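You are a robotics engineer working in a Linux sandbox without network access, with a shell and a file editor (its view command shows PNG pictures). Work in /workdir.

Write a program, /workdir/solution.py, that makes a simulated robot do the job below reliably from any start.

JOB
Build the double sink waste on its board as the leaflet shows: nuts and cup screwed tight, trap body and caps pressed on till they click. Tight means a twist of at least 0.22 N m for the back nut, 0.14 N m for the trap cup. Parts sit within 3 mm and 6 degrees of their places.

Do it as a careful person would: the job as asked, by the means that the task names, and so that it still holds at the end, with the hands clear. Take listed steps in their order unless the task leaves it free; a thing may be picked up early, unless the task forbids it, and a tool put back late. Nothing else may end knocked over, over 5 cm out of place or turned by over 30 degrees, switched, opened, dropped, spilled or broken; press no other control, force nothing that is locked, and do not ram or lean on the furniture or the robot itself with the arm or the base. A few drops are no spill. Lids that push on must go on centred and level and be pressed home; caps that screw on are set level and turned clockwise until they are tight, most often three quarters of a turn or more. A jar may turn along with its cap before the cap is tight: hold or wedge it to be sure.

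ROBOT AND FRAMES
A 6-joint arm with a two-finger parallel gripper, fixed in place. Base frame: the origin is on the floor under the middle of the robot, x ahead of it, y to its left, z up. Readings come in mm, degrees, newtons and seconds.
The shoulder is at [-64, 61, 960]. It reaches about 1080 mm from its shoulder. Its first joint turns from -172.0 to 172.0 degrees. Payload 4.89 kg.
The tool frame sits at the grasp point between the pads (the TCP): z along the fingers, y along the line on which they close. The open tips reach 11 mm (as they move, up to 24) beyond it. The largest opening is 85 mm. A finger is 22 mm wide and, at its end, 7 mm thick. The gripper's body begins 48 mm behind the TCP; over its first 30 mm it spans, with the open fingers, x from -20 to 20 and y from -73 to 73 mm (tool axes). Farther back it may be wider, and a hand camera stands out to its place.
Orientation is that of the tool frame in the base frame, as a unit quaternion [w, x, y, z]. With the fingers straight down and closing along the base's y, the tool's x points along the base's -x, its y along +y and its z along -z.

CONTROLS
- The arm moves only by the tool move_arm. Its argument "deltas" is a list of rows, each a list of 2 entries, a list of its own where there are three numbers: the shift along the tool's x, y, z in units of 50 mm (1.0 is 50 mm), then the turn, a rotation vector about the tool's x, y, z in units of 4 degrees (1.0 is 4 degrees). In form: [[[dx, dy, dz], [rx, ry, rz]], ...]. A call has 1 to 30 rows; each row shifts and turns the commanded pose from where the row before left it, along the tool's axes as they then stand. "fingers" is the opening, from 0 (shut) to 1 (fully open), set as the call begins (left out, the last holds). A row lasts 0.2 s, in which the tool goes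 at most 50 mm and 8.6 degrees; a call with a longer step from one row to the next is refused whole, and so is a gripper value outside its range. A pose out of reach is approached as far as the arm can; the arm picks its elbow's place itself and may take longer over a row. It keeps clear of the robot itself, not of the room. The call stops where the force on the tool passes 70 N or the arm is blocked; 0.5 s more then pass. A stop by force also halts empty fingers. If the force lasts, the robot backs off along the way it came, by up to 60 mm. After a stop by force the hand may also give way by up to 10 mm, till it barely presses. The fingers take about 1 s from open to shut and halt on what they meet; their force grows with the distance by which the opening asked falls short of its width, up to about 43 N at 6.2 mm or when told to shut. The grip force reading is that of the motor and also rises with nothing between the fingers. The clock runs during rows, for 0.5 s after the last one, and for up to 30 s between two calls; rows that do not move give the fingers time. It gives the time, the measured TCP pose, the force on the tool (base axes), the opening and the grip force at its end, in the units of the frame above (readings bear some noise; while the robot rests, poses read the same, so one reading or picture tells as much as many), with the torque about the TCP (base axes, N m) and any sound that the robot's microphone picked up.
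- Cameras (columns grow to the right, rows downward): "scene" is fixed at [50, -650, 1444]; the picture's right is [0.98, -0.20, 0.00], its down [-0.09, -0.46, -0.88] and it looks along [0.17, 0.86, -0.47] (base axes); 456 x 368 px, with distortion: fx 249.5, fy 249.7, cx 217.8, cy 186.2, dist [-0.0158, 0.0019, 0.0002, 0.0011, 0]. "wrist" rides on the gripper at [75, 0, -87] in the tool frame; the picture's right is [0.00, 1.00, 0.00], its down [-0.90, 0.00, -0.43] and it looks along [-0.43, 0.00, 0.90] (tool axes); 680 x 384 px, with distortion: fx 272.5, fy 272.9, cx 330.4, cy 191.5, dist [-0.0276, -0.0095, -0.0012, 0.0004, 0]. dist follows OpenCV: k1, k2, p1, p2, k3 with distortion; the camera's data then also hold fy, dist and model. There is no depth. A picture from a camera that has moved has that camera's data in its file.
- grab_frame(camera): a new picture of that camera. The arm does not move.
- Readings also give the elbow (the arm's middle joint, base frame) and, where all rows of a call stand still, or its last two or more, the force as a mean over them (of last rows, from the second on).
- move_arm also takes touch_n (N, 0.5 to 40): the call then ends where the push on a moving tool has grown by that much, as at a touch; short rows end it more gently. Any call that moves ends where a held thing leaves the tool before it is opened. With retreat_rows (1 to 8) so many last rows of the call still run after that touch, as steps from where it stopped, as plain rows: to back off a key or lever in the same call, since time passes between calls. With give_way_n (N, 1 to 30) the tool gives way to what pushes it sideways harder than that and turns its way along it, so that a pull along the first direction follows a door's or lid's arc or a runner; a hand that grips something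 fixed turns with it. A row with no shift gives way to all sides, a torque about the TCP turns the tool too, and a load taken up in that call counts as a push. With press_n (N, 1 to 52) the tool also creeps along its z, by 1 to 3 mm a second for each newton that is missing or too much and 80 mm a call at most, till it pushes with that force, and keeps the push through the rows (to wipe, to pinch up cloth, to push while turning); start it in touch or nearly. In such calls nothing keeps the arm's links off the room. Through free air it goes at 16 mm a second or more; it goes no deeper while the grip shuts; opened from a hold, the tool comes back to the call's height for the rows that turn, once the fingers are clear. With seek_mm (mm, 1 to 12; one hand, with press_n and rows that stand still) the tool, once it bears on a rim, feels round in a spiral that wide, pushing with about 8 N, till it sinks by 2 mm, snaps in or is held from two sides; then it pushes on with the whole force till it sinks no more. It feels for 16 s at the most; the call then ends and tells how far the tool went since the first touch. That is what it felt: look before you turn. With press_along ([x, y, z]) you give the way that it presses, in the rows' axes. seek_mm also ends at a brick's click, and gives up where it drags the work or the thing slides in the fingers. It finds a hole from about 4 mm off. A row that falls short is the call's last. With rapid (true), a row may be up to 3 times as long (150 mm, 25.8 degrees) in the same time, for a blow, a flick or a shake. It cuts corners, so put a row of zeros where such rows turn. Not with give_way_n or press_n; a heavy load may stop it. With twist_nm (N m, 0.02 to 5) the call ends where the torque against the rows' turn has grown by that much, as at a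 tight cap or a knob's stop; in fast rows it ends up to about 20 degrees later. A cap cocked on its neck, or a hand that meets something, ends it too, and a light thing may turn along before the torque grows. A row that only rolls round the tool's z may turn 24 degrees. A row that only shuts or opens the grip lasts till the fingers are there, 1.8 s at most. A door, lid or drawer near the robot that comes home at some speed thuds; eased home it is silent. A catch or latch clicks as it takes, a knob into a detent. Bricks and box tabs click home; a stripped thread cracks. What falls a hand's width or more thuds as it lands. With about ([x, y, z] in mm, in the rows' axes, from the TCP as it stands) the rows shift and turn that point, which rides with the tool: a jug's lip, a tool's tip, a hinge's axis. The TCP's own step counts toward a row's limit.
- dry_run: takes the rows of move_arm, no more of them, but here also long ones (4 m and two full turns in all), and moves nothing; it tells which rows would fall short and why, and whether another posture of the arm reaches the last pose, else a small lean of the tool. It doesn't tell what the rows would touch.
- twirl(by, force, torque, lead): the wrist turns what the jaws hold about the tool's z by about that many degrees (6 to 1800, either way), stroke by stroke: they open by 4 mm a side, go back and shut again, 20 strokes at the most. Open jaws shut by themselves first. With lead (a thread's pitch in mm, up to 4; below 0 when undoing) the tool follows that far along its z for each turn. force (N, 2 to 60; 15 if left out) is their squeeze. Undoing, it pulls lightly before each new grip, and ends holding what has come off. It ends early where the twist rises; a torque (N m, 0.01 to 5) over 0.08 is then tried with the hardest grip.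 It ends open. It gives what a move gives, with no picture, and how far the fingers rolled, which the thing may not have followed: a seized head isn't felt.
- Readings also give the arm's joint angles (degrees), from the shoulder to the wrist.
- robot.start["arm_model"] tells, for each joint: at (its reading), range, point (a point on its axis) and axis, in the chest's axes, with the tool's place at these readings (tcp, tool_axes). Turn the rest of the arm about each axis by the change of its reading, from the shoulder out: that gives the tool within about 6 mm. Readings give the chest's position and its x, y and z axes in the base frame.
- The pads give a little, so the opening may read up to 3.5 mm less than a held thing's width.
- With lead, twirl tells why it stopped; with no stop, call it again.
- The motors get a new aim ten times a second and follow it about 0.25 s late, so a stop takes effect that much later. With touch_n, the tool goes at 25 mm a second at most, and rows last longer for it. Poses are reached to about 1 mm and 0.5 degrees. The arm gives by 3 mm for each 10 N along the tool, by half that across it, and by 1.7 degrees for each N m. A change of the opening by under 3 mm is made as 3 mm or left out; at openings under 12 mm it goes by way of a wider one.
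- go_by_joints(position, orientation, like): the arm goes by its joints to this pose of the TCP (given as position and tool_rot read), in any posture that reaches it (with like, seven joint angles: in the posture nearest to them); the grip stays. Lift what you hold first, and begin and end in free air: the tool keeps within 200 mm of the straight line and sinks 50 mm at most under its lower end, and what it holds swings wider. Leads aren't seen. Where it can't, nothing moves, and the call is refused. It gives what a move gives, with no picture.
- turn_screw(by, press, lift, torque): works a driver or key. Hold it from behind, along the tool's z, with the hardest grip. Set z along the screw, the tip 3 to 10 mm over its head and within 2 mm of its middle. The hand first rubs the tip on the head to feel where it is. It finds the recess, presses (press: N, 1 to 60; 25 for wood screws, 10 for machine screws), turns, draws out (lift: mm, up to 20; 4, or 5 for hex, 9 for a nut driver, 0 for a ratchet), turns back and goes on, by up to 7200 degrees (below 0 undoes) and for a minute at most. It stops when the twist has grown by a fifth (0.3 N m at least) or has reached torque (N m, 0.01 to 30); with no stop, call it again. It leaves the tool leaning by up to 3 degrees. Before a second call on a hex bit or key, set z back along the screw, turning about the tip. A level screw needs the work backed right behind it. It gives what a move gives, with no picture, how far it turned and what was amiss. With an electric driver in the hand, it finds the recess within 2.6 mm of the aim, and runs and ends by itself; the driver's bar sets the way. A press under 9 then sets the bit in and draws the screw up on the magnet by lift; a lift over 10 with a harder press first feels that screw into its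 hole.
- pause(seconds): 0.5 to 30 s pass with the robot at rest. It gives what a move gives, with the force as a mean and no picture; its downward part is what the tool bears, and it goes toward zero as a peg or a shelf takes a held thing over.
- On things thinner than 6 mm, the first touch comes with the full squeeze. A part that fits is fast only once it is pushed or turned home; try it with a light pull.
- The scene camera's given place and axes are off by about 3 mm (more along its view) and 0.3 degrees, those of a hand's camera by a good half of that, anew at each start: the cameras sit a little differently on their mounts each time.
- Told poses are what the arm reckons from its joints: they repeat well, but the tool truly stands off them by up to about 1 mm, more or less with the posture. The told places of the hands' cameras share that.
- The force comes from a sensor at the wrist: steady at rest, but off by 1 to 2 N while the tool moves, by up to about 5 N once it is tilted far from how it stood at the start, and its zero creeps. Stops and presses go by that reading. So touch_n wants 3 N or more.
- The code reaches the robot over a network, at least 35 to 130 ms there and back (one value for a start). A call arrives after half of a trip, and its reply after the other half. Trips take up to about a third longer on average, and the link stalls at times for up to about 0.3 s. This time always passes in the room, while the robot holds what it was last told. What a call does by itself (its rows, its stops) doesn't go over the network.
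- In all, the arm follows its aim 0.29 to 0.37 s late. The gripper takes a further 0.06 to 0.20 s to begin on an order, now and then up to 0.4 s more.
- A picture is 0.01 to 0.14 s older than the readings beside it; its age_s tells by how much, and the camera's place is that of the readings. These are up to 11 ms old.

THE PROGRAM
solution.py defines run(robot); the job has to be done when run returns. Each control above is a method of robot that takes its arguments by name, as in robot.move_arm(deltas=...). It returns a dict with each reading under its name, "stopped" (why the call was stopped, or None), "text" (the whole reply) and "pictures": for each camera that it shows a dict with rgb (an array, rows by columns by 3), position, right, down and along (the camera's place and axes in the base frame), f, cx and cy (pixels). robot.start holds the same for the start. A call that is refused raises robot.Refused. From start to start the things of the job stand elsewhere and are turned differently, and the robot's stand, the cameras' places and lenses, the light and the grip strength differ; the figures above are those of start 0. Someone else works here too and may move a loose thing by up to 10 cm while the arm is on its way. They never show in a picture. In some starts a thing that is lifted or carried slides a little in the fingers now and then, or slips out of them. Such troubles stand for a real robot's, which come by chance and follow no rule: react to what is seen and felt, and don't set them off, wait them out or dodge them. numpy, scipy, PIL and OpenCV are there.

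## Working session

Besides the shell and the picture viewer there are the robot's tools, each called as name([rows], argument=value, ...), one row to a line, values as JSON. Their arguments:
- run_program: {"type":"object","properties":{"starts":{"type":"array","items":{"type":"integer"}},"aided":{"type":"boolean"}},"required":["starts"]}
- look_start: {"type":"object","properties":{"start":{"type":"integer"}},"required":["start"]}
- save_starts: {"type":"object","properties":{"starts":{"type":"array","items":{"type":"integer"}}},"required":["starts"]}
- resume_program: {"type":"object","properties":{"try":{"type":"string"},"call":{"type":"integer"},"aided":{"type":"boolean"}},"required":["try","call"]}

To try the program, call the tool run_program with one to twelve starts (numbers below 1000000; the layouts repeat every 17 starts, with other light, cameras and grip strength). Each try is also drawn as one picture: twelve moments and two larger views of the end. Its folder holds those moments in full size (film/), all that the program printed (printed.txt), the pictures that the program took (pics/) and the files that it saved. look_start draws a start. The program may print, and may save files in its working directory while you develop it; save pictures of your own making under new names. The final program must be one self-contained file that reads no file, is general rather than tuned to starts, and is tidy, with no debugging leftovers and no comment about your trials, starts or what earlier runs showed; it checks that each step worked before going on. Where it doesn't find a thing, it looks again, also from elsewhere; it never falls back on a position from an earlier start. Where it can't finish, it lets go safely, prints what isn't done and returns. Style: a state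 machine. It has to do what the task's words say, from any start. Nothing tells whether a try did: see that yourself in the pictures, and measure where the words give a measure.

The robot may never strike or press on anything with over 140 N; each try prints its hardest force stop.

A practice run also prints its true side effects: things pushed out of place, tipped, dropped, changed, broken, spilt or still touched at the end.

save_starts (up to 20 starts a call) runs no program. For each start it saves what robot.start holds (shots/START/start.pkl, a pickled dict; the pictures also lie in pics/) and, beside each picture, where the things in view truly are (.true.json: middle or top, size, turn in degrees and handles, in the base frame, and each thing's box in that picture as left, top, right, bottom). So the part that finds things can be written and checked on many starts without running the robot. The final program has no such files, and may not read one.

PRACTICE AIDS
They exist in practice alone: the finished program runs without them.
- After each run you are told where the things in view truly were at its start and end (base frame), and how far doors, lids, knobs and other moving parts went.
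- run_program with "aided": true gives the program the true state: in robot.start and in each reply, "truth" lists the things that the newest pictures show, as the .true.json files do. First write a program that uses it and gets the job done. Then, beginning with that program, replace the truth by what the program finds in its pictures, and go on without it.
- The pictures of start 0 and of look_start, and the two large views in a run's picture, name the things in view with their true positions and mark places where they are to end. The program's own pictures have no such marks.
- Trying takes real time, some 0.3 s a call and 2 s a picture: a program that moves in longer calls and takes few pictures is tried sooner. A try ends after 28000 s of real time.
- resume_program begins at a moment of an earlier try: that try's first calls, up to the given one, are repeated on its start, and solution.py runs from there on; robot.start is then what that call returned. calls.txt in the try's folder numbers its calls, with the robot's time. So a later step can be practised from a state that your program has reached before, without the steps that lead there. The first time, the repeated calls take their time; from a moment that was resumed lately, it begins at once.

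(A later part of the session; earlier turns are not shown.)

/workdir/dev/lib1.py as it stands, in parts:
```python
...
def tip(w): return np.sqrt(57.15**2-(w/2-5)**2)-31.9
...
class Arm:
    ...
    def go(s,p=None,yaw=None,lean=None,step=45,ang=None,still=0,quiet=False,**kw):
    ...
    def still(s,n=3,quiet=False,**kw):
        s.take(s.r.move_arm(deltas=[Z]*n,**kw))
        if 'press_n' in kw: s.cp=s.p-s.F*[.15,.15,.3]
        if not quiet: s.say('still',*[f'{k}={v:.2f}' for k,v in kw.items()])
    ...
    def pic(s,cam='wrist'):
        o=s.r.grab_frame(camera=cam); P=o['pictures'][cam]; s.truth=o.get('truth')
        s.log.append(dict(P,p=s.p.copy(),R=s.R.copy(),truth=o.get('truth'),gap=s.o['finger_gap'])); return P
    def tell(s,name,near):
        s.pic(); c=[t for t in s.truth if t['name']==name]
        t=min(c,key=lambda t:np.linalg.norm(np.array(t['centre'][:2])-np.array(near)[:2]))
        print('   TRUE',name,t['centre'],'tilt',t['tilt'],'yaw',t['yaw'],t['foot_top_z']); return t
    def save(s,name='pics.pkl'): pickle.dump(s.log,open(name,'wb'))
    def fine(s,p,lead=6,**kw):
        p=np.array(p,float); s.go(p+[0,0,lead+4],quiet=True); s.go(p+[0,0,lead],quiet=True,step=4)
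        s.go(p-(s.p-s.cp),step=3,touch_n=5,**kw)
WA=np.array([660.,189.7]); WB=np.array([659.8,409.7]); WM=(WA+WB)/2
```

View /workdir/dev/m.png

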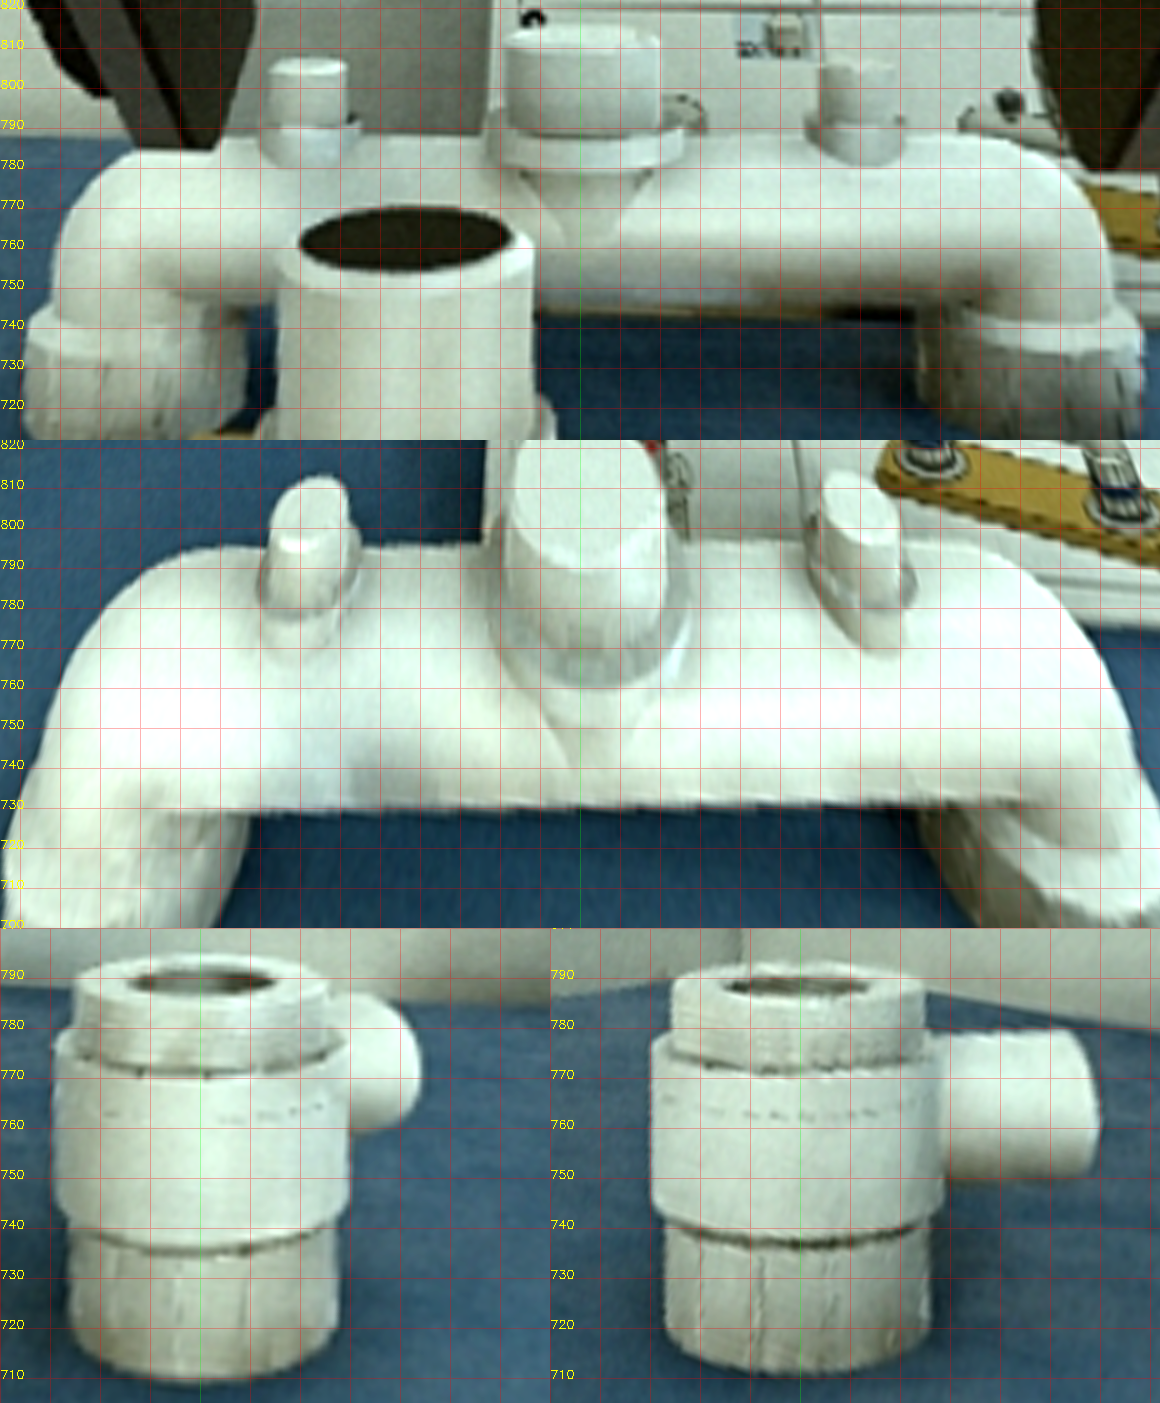

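```bash
cd /workdir && ls && ls runs && cat dev/lib1.py && cat dev/geo.py && cat dev/show.sh && cat dev/mont.py
```

```text
dev
pics
runs
shots
solution.py
src
start0
002_start1
003_start2
004_start2
005_start2
006_start2
007_start2
008_start2
009_start19
010_start19
011_start19
012_start19
013_start19
import numpy as np, cv2, pickle, time
from scipy.spatial.transform import Rotation as Rot
np.set_printoptions(suppress=True)
DOWN=np.diag([-1.,1,-1]); Z=[[0,0,0],[0,0,0]]
def turn(v): return Rot.from_rotvec(np.asarray(v,float),degrees=True).as_matrix()
def turn_of(R): return Rot.from_matrix(R).as_rotvec(degrees=True)
def att(yaw,lean=(0,0)): return turn([lean[0],lean[1],0])@turn([0,0,yaw])@DOWN
def tip(w): return np.sqrt(57.15**2-(w/2-5)**2)-31.9
def wrap(a): return (a+180)%360-180
def split(R,near):
    z=-R[:,2]; ax=np.cross([0,0,1],z); s=np.linalg.norm(ax)
    lean=ax[:2]/max(s,1e-9)*np.degrees(np.arctan2(s,z[2]))
    Y=turn([lean[0],lean[1],0]).T@R@DOWN
    return near+wrap(np.degrees(np.arctan2(Y[1,0],Y[0,0]))-near),lean
class Arm:
    def __init__(s,robot):
        s.r=robot; s.log=[]; s.take(robot.start); s.sync(); s.goal=(s.yaw,np.zeros(2))
    def take(s,o):
        q=o['tool_rot']; s.o=o; s.p=np.array(o['position'],float); s.R=Rot.from_quat([*q[1:],q[0]]).as_matrix()
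        j=o['joint angles']; s.myaw,s.mlean=split(s.R,j[0]-j[-1]); s.F=np.array(o.get('mean force',o['force'])); return o
    def sync(s): s.cp=s.p.copy(); s.yaw=s.myaw; s.lean=s.mlean.copy()
    def go(s,p=None,yaw=None,lean=None,step=45,ang=None,still=0,quiet=False,**kw):
        p=s.cp.copy() if p is None else np.array(p,float)
        yaw=s.goal[0] if yaw is None else yaw; lean=s.goal[1] if lean is None else np.array(lean,float); s.goal=(yaw,lean)
        d=p-s.cp; dy=yaw-s.yaw; dl=lean-s.lean; ang=ang or 8
        n=int(max(1,np.ceil(np.linalg.norm(d)/step),np.ceil(np.hypot(dy,np.linalg.norm(dl))/ang)))
        rows=[];R=att(s.yaw,s.lean)
        for i in range(1,n+1):
            R2=att(s.yaw+dy*i/n,s.lean+dl*i/n); rows.append([(R.T@d/n/50).tolist(),(turn_of(R.T@R2)/4).tolist()]); R=R2
        rows+=[Z]*still
        while rows:
            o=s.take(s.r.move_arm(deltas=rows[:30],**kw)); rows=rows[30:]
            if o['stopped']: break
        if o['stopped']:
            if "row's line" in o['stopped'] and abs(dy)<2:
                t=np.clip((s.p-s.cp)@d/max(d@d,1e-9),0,1); s.cp=s.cp+t*d; s.yaw+=t*dy; s.lean=s.lean+t*dl
            else: s.sync()
        else:
            s.cp=p; s.yaw=yaw; s.lean=lean.copy()
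            if 'press_n' in kw: s.cp[2]=s.p[2]-.3*s.F[2]
            elif np.linalg.norm(s.F)<2:
                e=s.p-s.cp; s.cp=s.cp+e*(1 if np.linalg.norm(e)>1.6 else .2)
                s.yaw+=.2*(s.myaw-s.yaw); s.lean+=.2*(s.mlean-s.lean)
        if not quiet or o['stopped']: s.say('go')
        return o
    def still(s,n=3,quiet=False,**kw):
        s.take(s.r.move_arm(deltas=[Z]*n,**kw))
        if 'press_n' in kw: s.cp=s.p-s.F*[.15,.15,.3]
        if not quiet: s.say('still',*[f'{k}={v:.2f}' for k,v in kw.items()])
    def say(s,*a):
        o=s.o
        ex={k:v for k,v in o.items() if k not in('time_s','position','force','moment','finger_gap','finger_force','stopped','text','pictures','tool_rot','joint angles','elbow','chest position','chest axes','truth','arm_model',"joints allow a turn about the tool's z of",'mean force') and not k.startswith('stopped in')}
        print(*a,o['time_s'],o['position'],f'y{s.myaw:.1f}','F',o['force'],'Mz',o['moment'][2],'g',o['finger_gap'],o['finger_force'],(o['stopped'] or '').replace('the force on the tool changed by as much as was asked','TOUCH').replace("; the commanded pose now lies on the row's line, as far along as the tool got",''),ex or '')
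    def pic(s,cam='wrist'):
        o=s.r.grab_frame(camera=cam); P=o['pictures'][cam]; s.truth=o.get('truth')
        s.log.append(dict(P,p=s.p.copy(),R=s.R.copy(),truth=o.get('truth'),gap=s.o['finger_gap'])); return P
    def tell(s,name,near):
        s.pic(); c=[t for t in s.truth if t['name']==name]
        t=min(c,key=lambda t:np.linalg.norm(np.array(t['centre'][:2])-np.array(near)[:2]))
        print('   TRUE',name,t['centre'],'tilt',t['tilt'],'yaw',t['yaw'],t['foot_top_z']); return t
    def save(s,name='pics.pkl'): pickle.dump(s.log,open(name,'wb'))
    def fine(s,p,lead=6,**kw):
        p=np.array(p,float); s.go(p+[0,0,lead+4],quiet=True); s.go(p+[0,0,lead],quiet=True,step=4)
        s.go(p-(s.p-s.cp),step=3,touch_n=5,**kw)
WA=np.array([660.,189.7]); WB=np.array([659.8,409.7]); WM=(WA+WB)/2
import numpy as np, cv2, pickle
def proj(P,X):
    X=np.asarray(X,float); d=X-P['position']
    z=d@P['along']; x=d@P['right']/z; y=d@P['down']/z
    k1,k2,p1,p2,k3=P['dist']; r2=x*x+y*y; g=1+r2*(k1+r2*(k2+r2*k3))
    xd=x*g+2*p1*x*y+p2*(r2+2*x*x); yd=y*g+p1*(r2+2*y*y)+2*p2*x*y
    return np.stack([P['f']*xd+P['cx'],P['fy']*yd+P['cy']],-1)
def rays(P,uv):
    uv=np.asarray(uv,float); xd=(uv[...,0]-P['cx'])/P['f']; yd=(uv[...,1]-P['cy'])/P['fy']
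    k1,k2,p1,p2,k3=P['dist']; x,y=xd.copy(),yd.copy()
    for _ in range(15):
        r2=x*x+y*y; g=1+r2*(k1+r2*(k2+r2*k3))
        x,y=(xd-2*p1*x*y-p2*(r2+2*x*x))/g,(yd-p1*(r2+2*y*y)-2*p2*x*y)/g
    return x[...,None]*P['right']+y[...,None]*P['down']+P['along']
def onz(P,uv,z):
    r=rays(P,uv); return P['position']+r*((z-P['position'][2])/r[...,2])[...,None]
def plane(P,o,eu,ev,ur,vr,s):
    u=np.arange(ur[0],ur[1],1/s); v=np.arange(vr[1],vr[0],-1/s)
    U,V=np.meshgrid(u,v); X=np.array(o,float)+U[...,None]*np.array(eu)+V[...,None]*np.array(ev)
    m=proj(P,X).astype(np.float32)
    im=cv2.remap(P['rgb'],m[...,0],m[...,1],cv2.INTER_CUBIC)[...,::-1].copy()
    return im,(lambda a,b:(int(round((a-ur[0])*s)),int(round((vr[1]-b)*s))))
def side(P,c,ur=(-45,45),vr=(715,815),s=6,eu=None):
    d=np.array([c[0],c[1],0])-P['position']; d[2]=0; d/=np.linalg.norm(d)
    eu=np.array([d[1],-d[0],0]) if eu is None else np.array(eu)
    im,f=plane(P,[c[0],c[1],0],eu,[0,0,1],ur,vr,s)
    im=cv2.convertScaleAbs(im,alpha=1.2); g=im.copy()
    for a in range(-200,200,10): cv2.line(g,f(a,vr[0]),f(a,vr[1]),(0,0,255) if a else (0,255,0),1)
    for b in range(700,1000,10):
        cv2.line(g,f(ur[0],b),f(ur[1],b),(0,0,255),1)
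    im=cv2.addWeighted(im,.7,g,.3,0)
    for b in range(700,1000,10): cv2.putText(im,str(b),f(ur[0],b),0,.4,(0,255,255),1)
    return im
#!/bin/bash
r=$(ls -d runs/* | tail -1); cut -c1-${2:-250} $r/printed.txt | sed 's/ e \[[^]]*\] \[[^]]*\]//; s/{.mean force[^}]*\]}//' | tail -${1:-60}
import sys,cv2,numpy as np
# mont.py out ncols scale files...
def mont(ims,n):
    h=max(i.shape[0] for i in ims);w=max(i.shape[1] for i in ims)
    R=(len(ims)+n-1)//n
    M=np.zeros((R*h,n*w,3),np.uint8)
    for k,i in enumerate(ims): M[k//n*h:k//n*h+i.shape[0],k%n*w:k%n*w+i.shape[1]]=i
    return M
if __name__=='__main__':
    out,n,sc=sys.argv[1],int(sys.argv[2]),float(sys.argv[3])
    fl=[f for f in sys.argv[4:] if f!='-r']
    ims=[cv2.resize(cv2.imread(f),None,fx=sc,fy=sc,interpolation=cv2.INTER_CUBIC if sc>1 else cv2.INTER_AREA) for f in fl]
    if '-r' in sys.argv: ims=[i[::-1,::-1].copy() for i in ims]
    for i,f in zip(ims,fl): cv2.putText(i,f.split('/')[-1][:-4],(5,15),0,0.5,(0,255,255),1)
    cv2.imwrite(out,mont(ims,n))
```

```bash
cd /workdir && tail -n 60 solution.py && tail -n 20 runs/013_start19/calls.txt && ls runs/013_start19 runs/013_start19/film && cat shots/2/pics/000_scene.true.json | head -c 3000
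```

```text
        s.r=robot; s.log=[]; s.take(robot.start); s.sync(); s.goal=(s.yaw,np.zeros(2))
    def take(s,o):
        q=o['tool_rot']; s.o=o; s.p=np.array(o['position'],float); s.R=Rot.from_quat([*q[1:],q[0]]).as_matrix()
        j=o['joint angles']; s.myaw,s.mlean=split(s.R,j[0]-j[-1]); s.F=np.array(o.get('mean force',o['force'])); return o
    def sync(s): s.cp=s.p.copy(); s.yaw=s.myaw; s.lean=s.mlean.copy()
    def go(s,p=None,yaw=None,lean=None,step=45,ang=None,still=0,quiet=False,**kw):
        p=s.cp.copy() if p is None else np.array(p,float)
        yaw=s.goal[0] if yaw is None else yaw; lean=s.goal[1] if lean is None else np.array(lean,float); s.goal=(yaw,lean)
        d=p-s.cp; dy=yaw-s.yaw; dl=lean-s.lean; ang=ang or 8
        n=int(max(1,np.ceil(np.linalg.norm(d)/step),np.ceil(np.hypot(dy,np.linalg.norm(dl))/ang)))
        rows=[];R=att(s.yaw,s.lean)
        for i in range(1,n+1):
            R2=att(s.yaw+dy*i/n,s.lean+dl*i/n); rows.append([(R.T@d/n/50).tolist(),(turn_of(R.T@R2)/4).tolist()]); R=R2
        rows+=[Z]*still
        while rows:
            o=s.take(s.r.move_arm(deltas=rows[:30],**kw)); rows=rows[30:]
            if o['stopped']: break
        if o['stopped']:
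            if "row's line" in o['stopped'] and abs(dy)<2:
                t=np.clip((s.p-s.cp)@d/max(d@d,1e-9),0,1); s.cp=s.cp+t*d; s.yaw+=t*dy; s.lean=s.lean+t*dl
            else: s.sync()
        else:
            s.cp=p; s.yaw=yaw; s.lean=lean.copy()
            if 'press_n' in kw: s.cp[2]=s.p[2]-.3*s.F[2]
            elif np.linalg.norm(s.F)<2:
                e=s.p-s.cp; s.cp=s.cp+e*(1 if np.linalg.norm(e)>1.6 else .2)
                s.yaw+=.2*(s.myaw-s.yaw); s.lean+=.2*(s.mlean-s.lean)
        if not quiet or o['stopped']: s.say('go')
        return o
    def still(s,n=3,quiet=False,**kw):
        s.take(s.r.move_arm(deltas=[Z]*n,**kw))
        if 'press_n' in kw: s.cp=s.p-s.F*[.15,.15,.3]
        if not quiet: s.say('still',*[f'{k}={v:.2f}' for k,v in kw.items()])
    def say(s,*a):
        o=s.o
        ex={k:v for k,v in o.items() if k not in('time_s','position','force','moment','finger_gap','finger_force','stopped','text','pictures','tool_rot','joint angles','elbow','chest position','chest axes','truth','arm_model',"joints allow a turn about the tool's z of",'mean force') and not k.startswith('stopped in')}
        print(*a,o['time_s'],o['position'],f'y{s.myaw:.1f}','F',o['force'],'Mz',o['moment'][2],'g',o['finger_gap'],o['finger_force'],(o['stopped'] or '').replace('the force on the tool changed by as much as was asked','TOUCH').replace("; the commanded pose now lies on the row's line, as far along as the tool got",''),ex or '')
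    def pic(s,cam='wrist'):
        o=s.r.grab_frame(camera=cam); P=o['pictures'][cam]; s.truth=o.get('truth')
        s.log.append(dict(P,p=s.p.copy(),R=s.R.copy(),truth=o.get('truth'),gap=s.o['finger_gap'])); return P
    def tell(s,name,near):
        s.pic(); c=[t for t in s.truth if t['name']==name]
        t=min(c,key=lambda t:np.linalg.norm(np.array(t['centre'][:2])-np.array(near)[:2]))
        print('   TRUE',name,t['centre'],'tilt',t['tilt'],'yaw',t['yaw'],t['foot_top_z']); return t
    def save(s,name='pics.pkl'): pickle.dump(s.log,open(name,'wb'))
    def fine(s,p,lead=6,**kw):
        p=np.array(p,float); s.go(p+[0,0,lead+4],quiet=True); s.go(p+[0,0,lead],quiet=True,step=4)
        s.go(p-(s.p-s.cp),step=3,touch_n=5,**kw)
WA=np.array([660.,189.7]); WB=np.array([659.8,409.7]); WM=(WA+WB)/2
def run(robot):
    a=Arm(robot); W=WA
    a.go([*WA,840],yaw=150,fingers=70/85,quiet=True)
    a.go([*W,790],step=10,quiet=True); a.fine([*W,776.5]); a.still(2,fingers=0)
    a.go(a.cp-[0,0,1.8],yaw=-140,ang=8,twist_nm=0.15)
    a.tell('back nut',W)
    a.still(2,fingers=68/85); a.go([*W,774.5],yaw=150,quiet=True); a.still(2,fingers=0)
    a.go(yaw=40,ang=3,twist_nm=0.1)
    for k in range(30):
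        a.go(yaw=a.myaw-5 if k==0 else a.goal[0]-5,ang=2.6)
    a.tell('back nut',W)
101 321.1 s move_arm
102 322.2 s move_arm
103 323.6 s move_arm
104 324.8 s move_arm
105 326.0 s move_arm
106 327.1 s move_arm
107 328.3 s move_arm
108 329.5 s move_arm
109 330.7 s move_arm
110 331.8 s move_arm
111 333.0 s move_arm
112 334.2 s move_arm
113 335.4 s move_arm
114 336.5 s move_arm
115 337.7 s move_arm
116 338.9 s move_arm
117 340.1 s move_arm
118 341.2 s move_arm
119 342.4 s move_arm
120 342.5 s grab_frame
runs/013_start19:
calls.txt
film
film.png
pics
printed.txt
solution.py

runs/013_start19/film:
00_256s.png
01_256s.png
02_279s.png
03_279s.png
04_294s.png
05_294s.png
06_311s.png
07_311s.png
08_328s.png
09_328s.png
10_343s.png
11_343s.png
{"time_s": 0.0, "things": [{"name": "twin pipe", "centre": [769.0, 387.0, 766.0], "size": [270.0, 50.0, 92.0], "yaw": -85.0, "tilt": 0, "foot_top_z": [720.0, 812.0], "box": [274, 137, 300, 166]}, {"name": "gasket", "centre": [553.0, 630.0, 724.0], "size": [58.0, 58.0, 8.0], "yaw": -88.0, "tilt": 0, "foot_top_z": [720.0, 728.0], "box": [238, 138, 246, 142]}, {"name": "seal ring", "centre": [569.0, 547.0, 724.0], "size": [51.0, 51.0, 8.0], "yaw": -173.0, "tilt": 0, "foot_top_z": [720.0, 728.0], "box": [244, 143, 251, 147]}, {"name": "gasket", "centre": [553.0, -62.0, 724.0], "size": [58.0, 58.0, 8.0], "yaw": -94.0, "tilt": 0, "foot_top_z": [720.0, 728.0], "box": [271, 202, 287, 212]}, {"name": "seal ring", "centre": [572.0, 93.0, 724.0], "size": [51.0, 51.0, 8.0], "yaw": -67.0, "tilt": 0, "foot_top_z": [720.0, 728.0], "box": [265, 181, 276, 189]}, {"name": "dip tube", "centre": [786.0, -50.0, 743.0], "size": [28.0, 28.0, 46.0], "yaw": 33.0, "tilt": 0, "foot_top_z": [720.0, 766.0], "box": [325, 191, 336, 203]}, {"name": "back nut", "centre":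 [512.0, 464.0, 727.0], "size": [57.0, 57.0, 15.0], "yaw": 163.0, "tilt": 0, "foot_top_z": [720.0, 735.0], "box": [237, 147, 246, 154]}, {"name": "blanking cap", "centre": [560.0, 312.0, 729.0], "size": [27.0, 27.0, 18.0], "yaw": 20.0, "tilt": 0, "foot_top_z": [720.0, 738.0], "box": [253, 159, 258, 165]}, {"name": "back nut", "centre": [531.0, 211.0, 727.0], "size": [57.0, 57.0, 15.0], "yaw": -86.0, "tilt": 0, "foot_top_z": [720.0, 735.0], "box": [250, 168, 262, 176]}, {"name": "blanking cap", "centre": [533.0, 385.0, 729.0], "size": [27.0, 27.0, 18.0], "yaw": -99.0, "tilt": 0, "foot_top_z": [720.0, 738.0]}, {"name": "trap body", "centre": [754.0, 635.0, 754.0], "size": [58.0, 87.0, 68.0], "yaw": -121.0, "tilt": 0, "foot_top_z": [720.0, 788.0], "box": [264, 129, 277, 141]}, {"name": "trap cup", "centre": [669.0, -79.0, 744.0], "size": [58.0, 58.0, 49.0], "yaw": -149.0, "tilt": 0, "foot_top_z": [720.0, 769.0], "box": [300, 195, 318, 213]}, {"name": "leaflet", "centre": [924.0, 213.0, 853.0], "size": [420.0, 193.0, 265.0], "yaw": -89.0, "tilt": 0, "foot_top_z": [720.0, 985.0], "box": [296, 107, 390, 192]}]}
```

View /workdir/runs/013_start19/film.png

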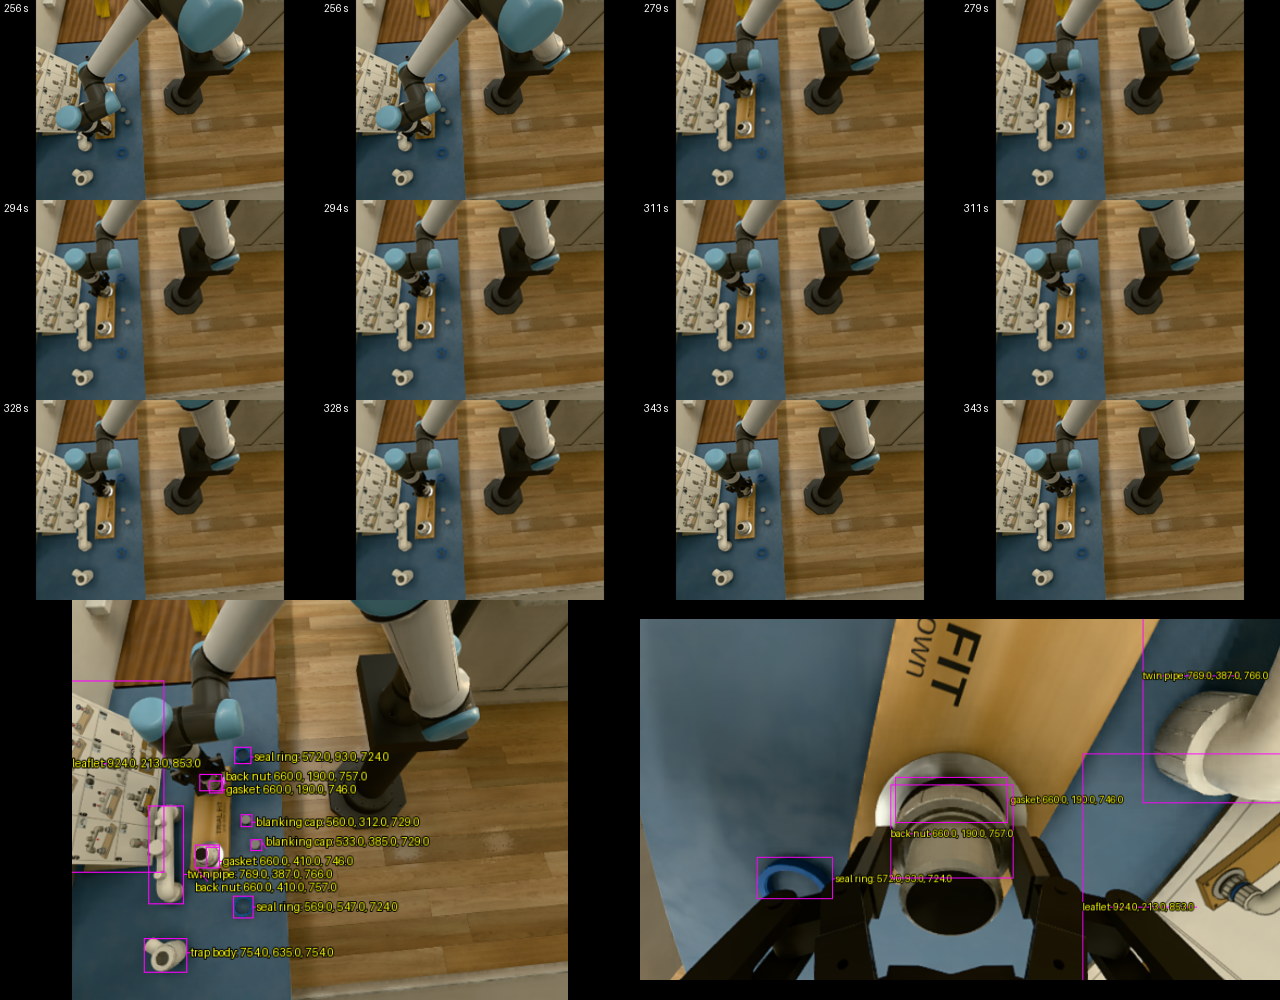

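View /workdir/start0/pics/000_wrist.png

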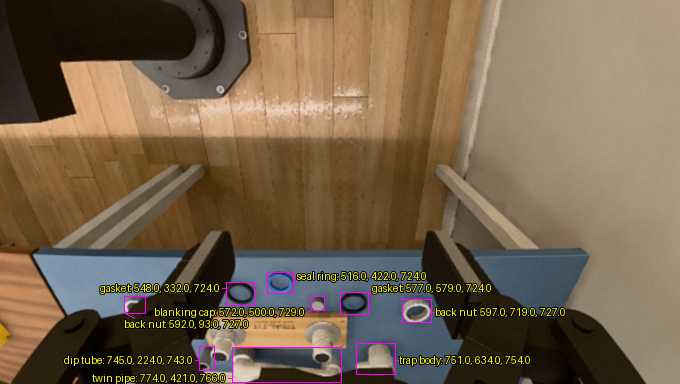

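```bash
cd /workdir && cat dev/lib1.py > solution.py && cat >> solution.py <<'E'
def run(robot):
    a=Arm(robot)
    a.still(3,fingers=70/85); a.go([*WA,850],quiet=True); a.go(yaw=0,quiet=True)
    for S,W in (((572,93),WA),((569,547),WB)):
        a.go([*S,850],fingers=63/85,quiet=True); t=a.tell('seal ring',S); S=t['centre'][:2]
        a.go([*S,760],quiet=True); a.fine([*S,721.5+tip(51)]); a.still(2,fingers=0)
        a.go([*S,850],step=25,quiet=True); a.go([*W,850],quiet=True); a.go([*W,830],quiet=True); a.fine([*W,822]); a.tell('seal ring',W)
        a.go(a.cp-[0,0,32],step=4,touch_n=5); a.tell('seal ring',W)
        a.still(2,fingers=60/85); a.go([*W,850],quiet=True); a.tell('seal ring',W)
    P=(769,387)
    a.go([*P,870],yaw=5,fingers=55/85,quiet=True); t=a.tell('twin pipe',P); P=t['centre'][:2]
    a.fine([*P,794+tip(39)],lead=20); a.still(2,fingers=0)
    a.go(a.cp+[0,0,100],step=15); a.tell('twin pipe',P)
    a.go([*WM,a.cp[2]],yaw=0,step=25); a.go([*WM,905],step=5); a.tell('twin pipe',WM); a.pic('scene')
    a.go([*WM,850],step=4,touch_n=6); a.tell('twin pipe',WM)
    a.still(5,press_n=15); a.tell('twin pipe',WM)
    a.still(5,press_n=30); a.tell('twin pipe',WM)
    a.still(3,fingers=55/85); a.go([*WM,930]); a.tell('twin pipe',WM)
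    a.save()
E
```

```text
(no output)
```

resume_program(try="013_start19", call=120, aided=true)

```text
start 19: the program ran to its end; ended at 416 s after 62 calls; force stops 0; side effects: none; picture: runs/014_start19/film.png
truly, at the start (base frame, mm): twin pipe middle [769.0, 387.0, 766.0], turned -85.0 degrees; gasket middle [553.0, 630.0, 724.0], turned -88.0 degrees; seal ring middle [569.0, 547.0, 724.0], turned -173.0 degrees; gasket middle [553.0, -62.0, 724.0], turned -94.0 degrees; seal ring middle [572.0, 93.0, 724.0], turned -67.0 degrees; dip tube middle [786.0, -50.0, 743.0], turned 33.0 degrees; back nut middle [512.0, 464.0, 727.0], turned 163.0 degrees; blanking cap middle [560.0, 312.0, 729.0], turned 20.0 degrees; back nut middle [531.0, 211.0, 727.0], turned -86.0 degrees; blanking cap middle [533.0, 385.0, 729.0], turned -99.0 degrees; trap body middle [754.0, 635.0, 754.0], turned -121.0 degrees; trap cup middle [669.0, -79.0, 744.0], turned -149.0 degrees
truly, at the end (base frame, mm): twin pipe middle [661.0, 300.0, 821.0], turned -90.0 degrees; gasket middle [660.0, 410.0, 746.0], turned -91.0 degrees; seal ring middle [660.0, 410.0, 771.0], turned -173.0 degrees; gasket middle [660.0, 190.0, 746.0], turned -96.0 degrees; seal ring middle [660.0, 190.0, 771.0], turned -68.0 degrees; dip tube middle [786.0, -50.0, 743.0], turned 33.0 degrees; back nut middle [660.0, 410.0, 757.0], turned 154.0 degrees; blanking cap middle [560.0, 312.0, 729.0], turned 20.0 degrees; back nut middle [660.0, 190.0, 757.0], turned 106.0 degrees; blanking cap middle [533.0, 385.0, 729.0], turned -99.0 degrees; trap body middle [754.0, 635.0, 754.0], turned -121.0 degrees; trap cup middle [669.0, -79.0, 744.0], turned -149.0 degrees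; leaflet middle [924.0, 213.0, 853.0], turned -89.0 degrees
1 g 50.7 31.6  
   TRUE seal ring [660.0, 189.0, 803.0] tilt 0 yaw -67.0 [799.0, 807.0]
go 366.0 [660.2, 189.4, 790.5] y-0.3 F [-0.2, 2.6, 0.5] Mz 0.03 g 50.7 31.8  
   TRUE seal ring [660.0, 189.0, 772.0] tilt 0 yaw -68.0 [767.0, 776.0]
still fingers=0.71 367.9 [660.2, 189.4, 790.5] y-0.3 F [-0.1, -0.2, -0.2] Mz 0.03 g 60.1 0.0  
   TRUE seal ring [660.0, 190.0, 771.0] tilt 0 yaw -68.0 [767.0, 775.0]
   TRUE seal ring [569.0, 547.0, 724.0] tilt 0 yaw -173.0 [720.0, 728.0]
go 376.3 [568.9, 547.7, 743.6] y-0.3 F [0.1, -0.2, -0.2] Mz 0.0 g 63.2 0.1  
still fingers=0.00 378.5 [568.9, 547.7, 743.7] y-0.3 F [-0.4, -0.1, 0.3] Mz 0.0 g 51.5 32.5  
go 386.2 [660.2, 410.2, 821.5] y0.1 F [-0.2, -0.3, 0.1] Mz 0.01 g 51.5 32.2  
   TRUE seal ring [661.0, 410.0, 802.0] tilt 1 yaw -173.0 [798.0, 806.0]
go 388.6 [659.6, 409.9, 790.6] y0.1 F [-0.9, -0.2, 3.0] Mz 0.03 g 51.5 32.7  
   TRUE seal ring [660.0, 410.0, 771.0] tilt 0 yaw -173.0 [767.0, 775.0]
still fingers=0.71 390.3 [659.7, 409.7, 789.6] y0.1 F [-0.1, -0.4, -0.1] Mz 0.02 g 60.5 0.0  
   TRUE seal ring [660.0, 410.0, 771.0] tilt 0 yaw -173.0 [767.0, 775.0]
   TRUE twin pipe [769.0, 387.0, 766.0] tilt 0 yaw -85.0 [720.0, 812.0]
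go 397.4 [768.5, 387.2, 817.4] y5.2 F [0.0, -0.4, -0.4] Mz 0.02 g 55.8 0.1  
still fingers=0.00 399.2 [768.3, 387.2, 817.3] y5.2 F [-0.1, -0.5, -0.9] Mz 0.02 g 38.6 31.5  
go 401.4 [768.3, 387.5, 917.8] y5.2 F [-0.2, -0.5, -2.1] Mz 0.03 g 38.6 31.9  
   TRUE twin pipe [769.0, 388.0, 867.0] tilt 0 yaw -85.0 [821.0, 913.0]
go 403.5 [659.8, 300.0, 917.5] y0.2 F [-0.1, -0.3, -1.6] Mz 0.04 g 38.6 32.2  
go 404.9 [659.9, 300.0, 905.1] y0.2 F [0.0, -0.5, -1.6] Mz 0.01 g 38.6 31.6  
   TRUE twin pipe [660.0, 300.0, 854.0] tilt 0 yaw -90.0 [808.0, 900.0]
go 407.9 [659.7, 300.0, 872.3] y0.1 F [-0.6, -0.2, -0.1] Mz -0.02 g 38.6 32.8 stopped in row 11: TOUCH 
   TRUE twin pipe [660.0, 300.0, 821.0] tilt 0 yaw -90.0 [775.0, 867.0]
still press_n=15.00 409.8 [659.6, 300.0, 872.2] y0.1 F [-3.7, -1.0, 11.9] Mz 0.01 g 38.6 31.8  
   TRUE twin pipe [660.0, 300.0, 821.0] tilt 0 yaw -90.0 [775.0, 867.0]
still press_n=30.00 411.7 [659.7, 300.1, 872.1] y0.1 F [-7.0, -2.3, 26.6] Mz -0.03 g 38.6 32.5  
   TRUE twin pipe [660.0, 300.0, 821.0] tilt 0 yaw -90.0 [775.0, 867.0]
still fingers=0.65 414.4 [660.0, 300.1, 872.2] y-0.1 F [-0.3, -0.3, -0.5] Mz 0.03 g 55.0 0.1  
go 415.6 [658.6, 299.0, 924.0] y-0.1 F [-0.1, -0.2, -0.4] Mz 0.0 g 55.0 0.0  
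   TRUE twin pipe [661.0, 300.0, 821.0] tilt 0 yaw -90.0 [775.0, 867.0]
```

```bash
cd /workdir && tail -2 runs/014_start19/calls.txt && cat dev/lib1.py > solution.py && cat >> solution.py <<'E'
def run(robot):
    a=Arm(robot)
    for y in (0,90,-90):
      for s in (-1,1):
        a.go([*(WM+[0,s*68]),905],yaw=y,fingers=1,quiet=True); a.pic()
    a.go(yaw=0,quiet=True)
    for S,N in (((560,312),WM+[0,-68]),((533,385),WM+[0,68])):
        a.go([*a.cp[:2],920],quiet=True);a.go([*S,920],fingers=42/85,quiet=True); a.go([*S,790],quiet=True); t=a.tell('blanking cap',S); S=t['centre'][:2]
        a.fine([*S,725+tip(27)]); a.still(2,fingers=0)
        a.go([*S,920],step=25,quiet=True); a.go([*N,920],quiet=True); a.fine([*N,895]); a.tell('blanking cap',N)
        a.go(a.cp-[0,0,25],step=2,touch_n=4); a.tell('blanking cap',N)
        for k in range(8):
            a.go(a.cp-[0,0,2],step=2)
            if a.F[2]>35: break
        a.tell('blanking cap',N)
        a.go(a.p+[0,0,0.5]);
        a.still(2,fingers=42/85); a.go([*N,920],quiet=True); a.tell('blanking cap',N)
    a.save()
E
```

```text
181 415.6 s move_arm
182 415.7 s grab_frame
```

resume_program(try="014_start19", call=182, aided=true)

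```text
start 19: the program ran to its end; ended at 498 s after 71 calls; force stops 0; side effects: none; picture: runs/015_start19/film.png
truly, at the start (base frame, mm): twin pipe middle [769.0, 387.0, 766.0], turned -85.0 degrees; gasket middle [553.0, 630.0, 724.0], turned -88.0 degrees; seal ring middle [569.0, 547.0, 724.0], turned -173.0 degrees; gasket middle [553.0, -62.0, 724.0], turned -94.0 degrees; seal ring middle [572.0, 93.0, 724.0], turned -67.0 degrees; dip tube middle [786.0, -50.0, 743.0], turned 33.0 degrees; back nut middle [512.0, 464.0, 727.0], turned 163.0 degrees; blanking cap middle [560.0, 312.0, 729.0], turned 20.0 degrees; back nut middle [531.0, 211.0, 727.0], turned -86.0 degrees; blanking cap middle [533.0, 385.0, 729.0], turned -99.0 degrees; trap body middle [754.0, 635.0, 754.0], turned -121.0 degrees; trap cup middle [669.0, -79.0, 744.0], turned -149.0 degrees
truly, at the end (base frame, mm): twin pipe middle [661.0, 300.0, 821.0], turned -90.0 degrees; gasket middle [660.0, 410.0, 746.0], turned -91.0 degrees; seal ring middle [660.0, 410.0, 771.0], turned -173.0 degrees; gasket middle [660.0, 190.0, 746.0], turned -96.0 degrees; seal ring middle [660.0, 190.0, 771.0], turned -68.0 degrees; dip tube middle [786.0, -50.0, 743.0], turned 33.0 degrees; back nut middle [660.0, 410.0, 757.0], turned 154.0 degrees; blanking cap middle [660.0, 232.0, 855.0], turned 21.0 degrees; back nut middle [660.0, 190.0, 757.0], turned 106.0 degrees; blanking cap middle [661.0, 368.0, 855.0], turned -102.0 degrees; trap body middle [754.0, 635.0, 754.0], turned -121.0 degrees; trap cup middle [669.0, -79.0, 744.0], turned -149.0 degrees; leaflet middle [924.0, 213.0, 853.0], turned -89.0 degrees
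6] y0.5 F [-0.7, -0.3, 3.6] Mz 0.03 g 26.9 32.9  
go 457.1 [660.2, 232.1, 876.5] y0.5 F [-1.5, -0.4, 8.0] Mz 0.02 g 26.9 33.0  
go 458.1 [660.6, 232.2, 875.3] y0.3 F [-2.1, -0.5, 10.7] Mz 0.02 g 26.9 32.1  {'heard': 'snap'}
go 459.1 [660.5, 232.2, 875.3] y0.3 F [-0.9, -0.7, 14.9] Mz 0.02 g 26.9 33.2  
go 460.1 [660.5, 232.2, 875.3] y0.3 F [-1.6, -0.9, 19.1] Mz 0.01 g 26.9 33.7  
go 461.0 [660.6, 232.2, 874.8] y0.5 F [-2.3, -1.1, 21.9] Mz -0.01 g 26.9 32.8  
go 462.0 [660.9, 232.1, 873.2] y0.5 F [-2.2, -1.3, 22.1] Mz -0.04 g 26.9 32.2  
go 463.0 [661.2, 232.0, 871.2] y0.3 F [-2.3, -1.1, 21.9] Mz -0.02 g 26.9 32.8  
   TRUE blanking cap [660.0, 232.0, 855.0] tilt 0 yaw 21.0 [846.0, 864.0]
go 464.1 [661.3, 232.0, 871.3] y0.5 F [0.6, -0.3, 0.5] Mz -0.01 g 26.9 32.6  
still fingers=0.49 465.5 [661.3, 232.0, 871.3] y0.5 F [0.3, 0.0, -0.4] Mz 0.01 g 42.1 0.2  
   TRUE blanking cap [660.0, 232.0, 855.0] tilt 0 yaw 21.0 [846.0, 864.0]
   TRUE blanking cap [533.0, 385.0, 729.0] tilt 0 yaw -99.0 [720.0, 738.0]
go 474.1 [533.3, 385.1, 749.8] y-0.1 F [0.0, -0.2, -0.3] Mz 0.01 g 42.1 0.1  
still fingers=0.00 475.9 [533.3, 385.1, 749.7] y-0.1 F [-0.2, 0.1, -0.5] Mz 0.02 g 26.5 32.8  
go 482.9 [659.7, 367.7, 894.3] y-0.1 F [-0.3, -0.5, -0.3] Mz 0.01 g 26.5 32.3  
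   TRUE blanking cap [660.0, 368.0, 874.0] tilt 0 yaw -100.0 [865.0, 883.0]
go 486.1 [660.3, 367.9, 877.3] y-0.1 F [-0.1, 0.2, 0.6] Mz 0.01 g 26.5 32.8 stopped in row 12: TOUCH 
   TRUE blanking cap [661.0, 368.0, 856.0] tilt 0 yaw -100.0 [847.0, 865.0]
go 487.2 [660.4, 367.9, 877.2] y-0.1 F [-0.3, -0.5, 3.7] Mz 0.02 g 26.5 33.1  
go 488.2 [660.5, 367.9, 877.1] y-0.1 F [-1.2, -0.7, 8.0] Mz 0.03 g 26.5 32.5  
go 489.2 [660.4, 368.1, 876.1] y-0.1 F [-2.2, -0.9, 10.5] Mz 0.01 g 26.5 32.8  {'heard': 'snap'}
go 490.1 [660.4, 368.1, 876.1] y-0.1 F [-3.3, -1.2, 14.5] Mz 0.01 g 26.5 32.8  
go 491.1 [660.5, 368.1, 876.0] y-0.1 F [-4.0, -1.5, 18.7] Mz 0.02 g 26.5 33.2  
go 492.1 [660.6, 368.2, 875.6] y-0.1 F [-4.9, -1.8, 21.8] Mz 0.05 g 26.5 33.2  
go 493.1 [660.8, 368.1, 874.2] y-0.1 F [-4.8, -1.8, 21.9] Mz 0.05 g 26.5 32.6  
go 494.0 [660.9, 368.4, 871.9] y-0.1 F [-2.7, -2.1, 22.2] Mz 0.06 g 26.5 32.8  
   TRUE blanking cap [661.0, 368.0, 855.0] tilt 0 yaw -102.0 [846.0, 864.0]
go 495.1 [661.1, 368.4, 872.0] y-0.1 F [0.5, -0.1, 0.6] Mz 0.05 g 26.5 33.0  
still fingers=0.49 496.7 [661.1, 368.4, 872.0] y0.3 F [0.0, -0.1, -0.3] Mz 0.01 g 42.5 0.1  
   TRUE blanking cap [661.0, 368.0, 855.0] tilt 0 yaw -102.0 [846.0, 864.0]
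```

```bash
cd /workdir && tail -2 runs/015_start19/calls.txt && cat dev/lib1.py > solution.py && cat >> solution.py <<'E'
def run(robot):
    a=Arm(robot); M=WM+[0.5,0]
    S=np.array([741.4,642.5])
    a.go([*S,900],yaw=-31,fingers=70/85); a.tell('trap body',S)
    a.go([*S,830],quiet=True); a.fine([*S,775+tip(51)]); a.still(2,fingers=0); a.tell('trap body',S)
    a.go([*S,850],step=20); a.go([*(S*.95),970],step=30); a.go([*M,970],yaw=0,step=30); a.fine([*M,950]); a.tell('trap body',M); a.pic('scene')
    a.go(a.cp-[0,0,32],step=2,touch_n=4); a.tell('trap body',M)
    for k in range(10):
        a.go(a.cp-[0,0,2],step=2)
        if a.F[2]>35 or a.o.get('heard'): break
    a.go(a.cp-[0,0,1],step=2)
    a.tell('trap body',M)
    a.go(a.p+[0,0,0.5]);
    a.still(2,fingers=65/85); a.go([*M,980],quiet=True); a.tell('trap body',M)
    S=(786,-50)
    a.go([*S,980],fingers=45/85,quiet=True); a.go([*S,830],quiet=True); t=a.tell('dip tube',S); S=t['centre'][:2]
    a.fine([*S,754+tip(28)]); a.still(2,fingers=0)
    a.go([*S,990],step=30,quiet=True); a.go([*M,990],quiet=True); a.fine([*M,982]); a.tell('dip tube',M)
    a.go(a.cp-[0,0,45],step=2,touch_n=4); a.tell('dip tube',M)
    a.save()
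E
```

```text
252 497.9 s move_arm
253 498.0 s grab_frame
```

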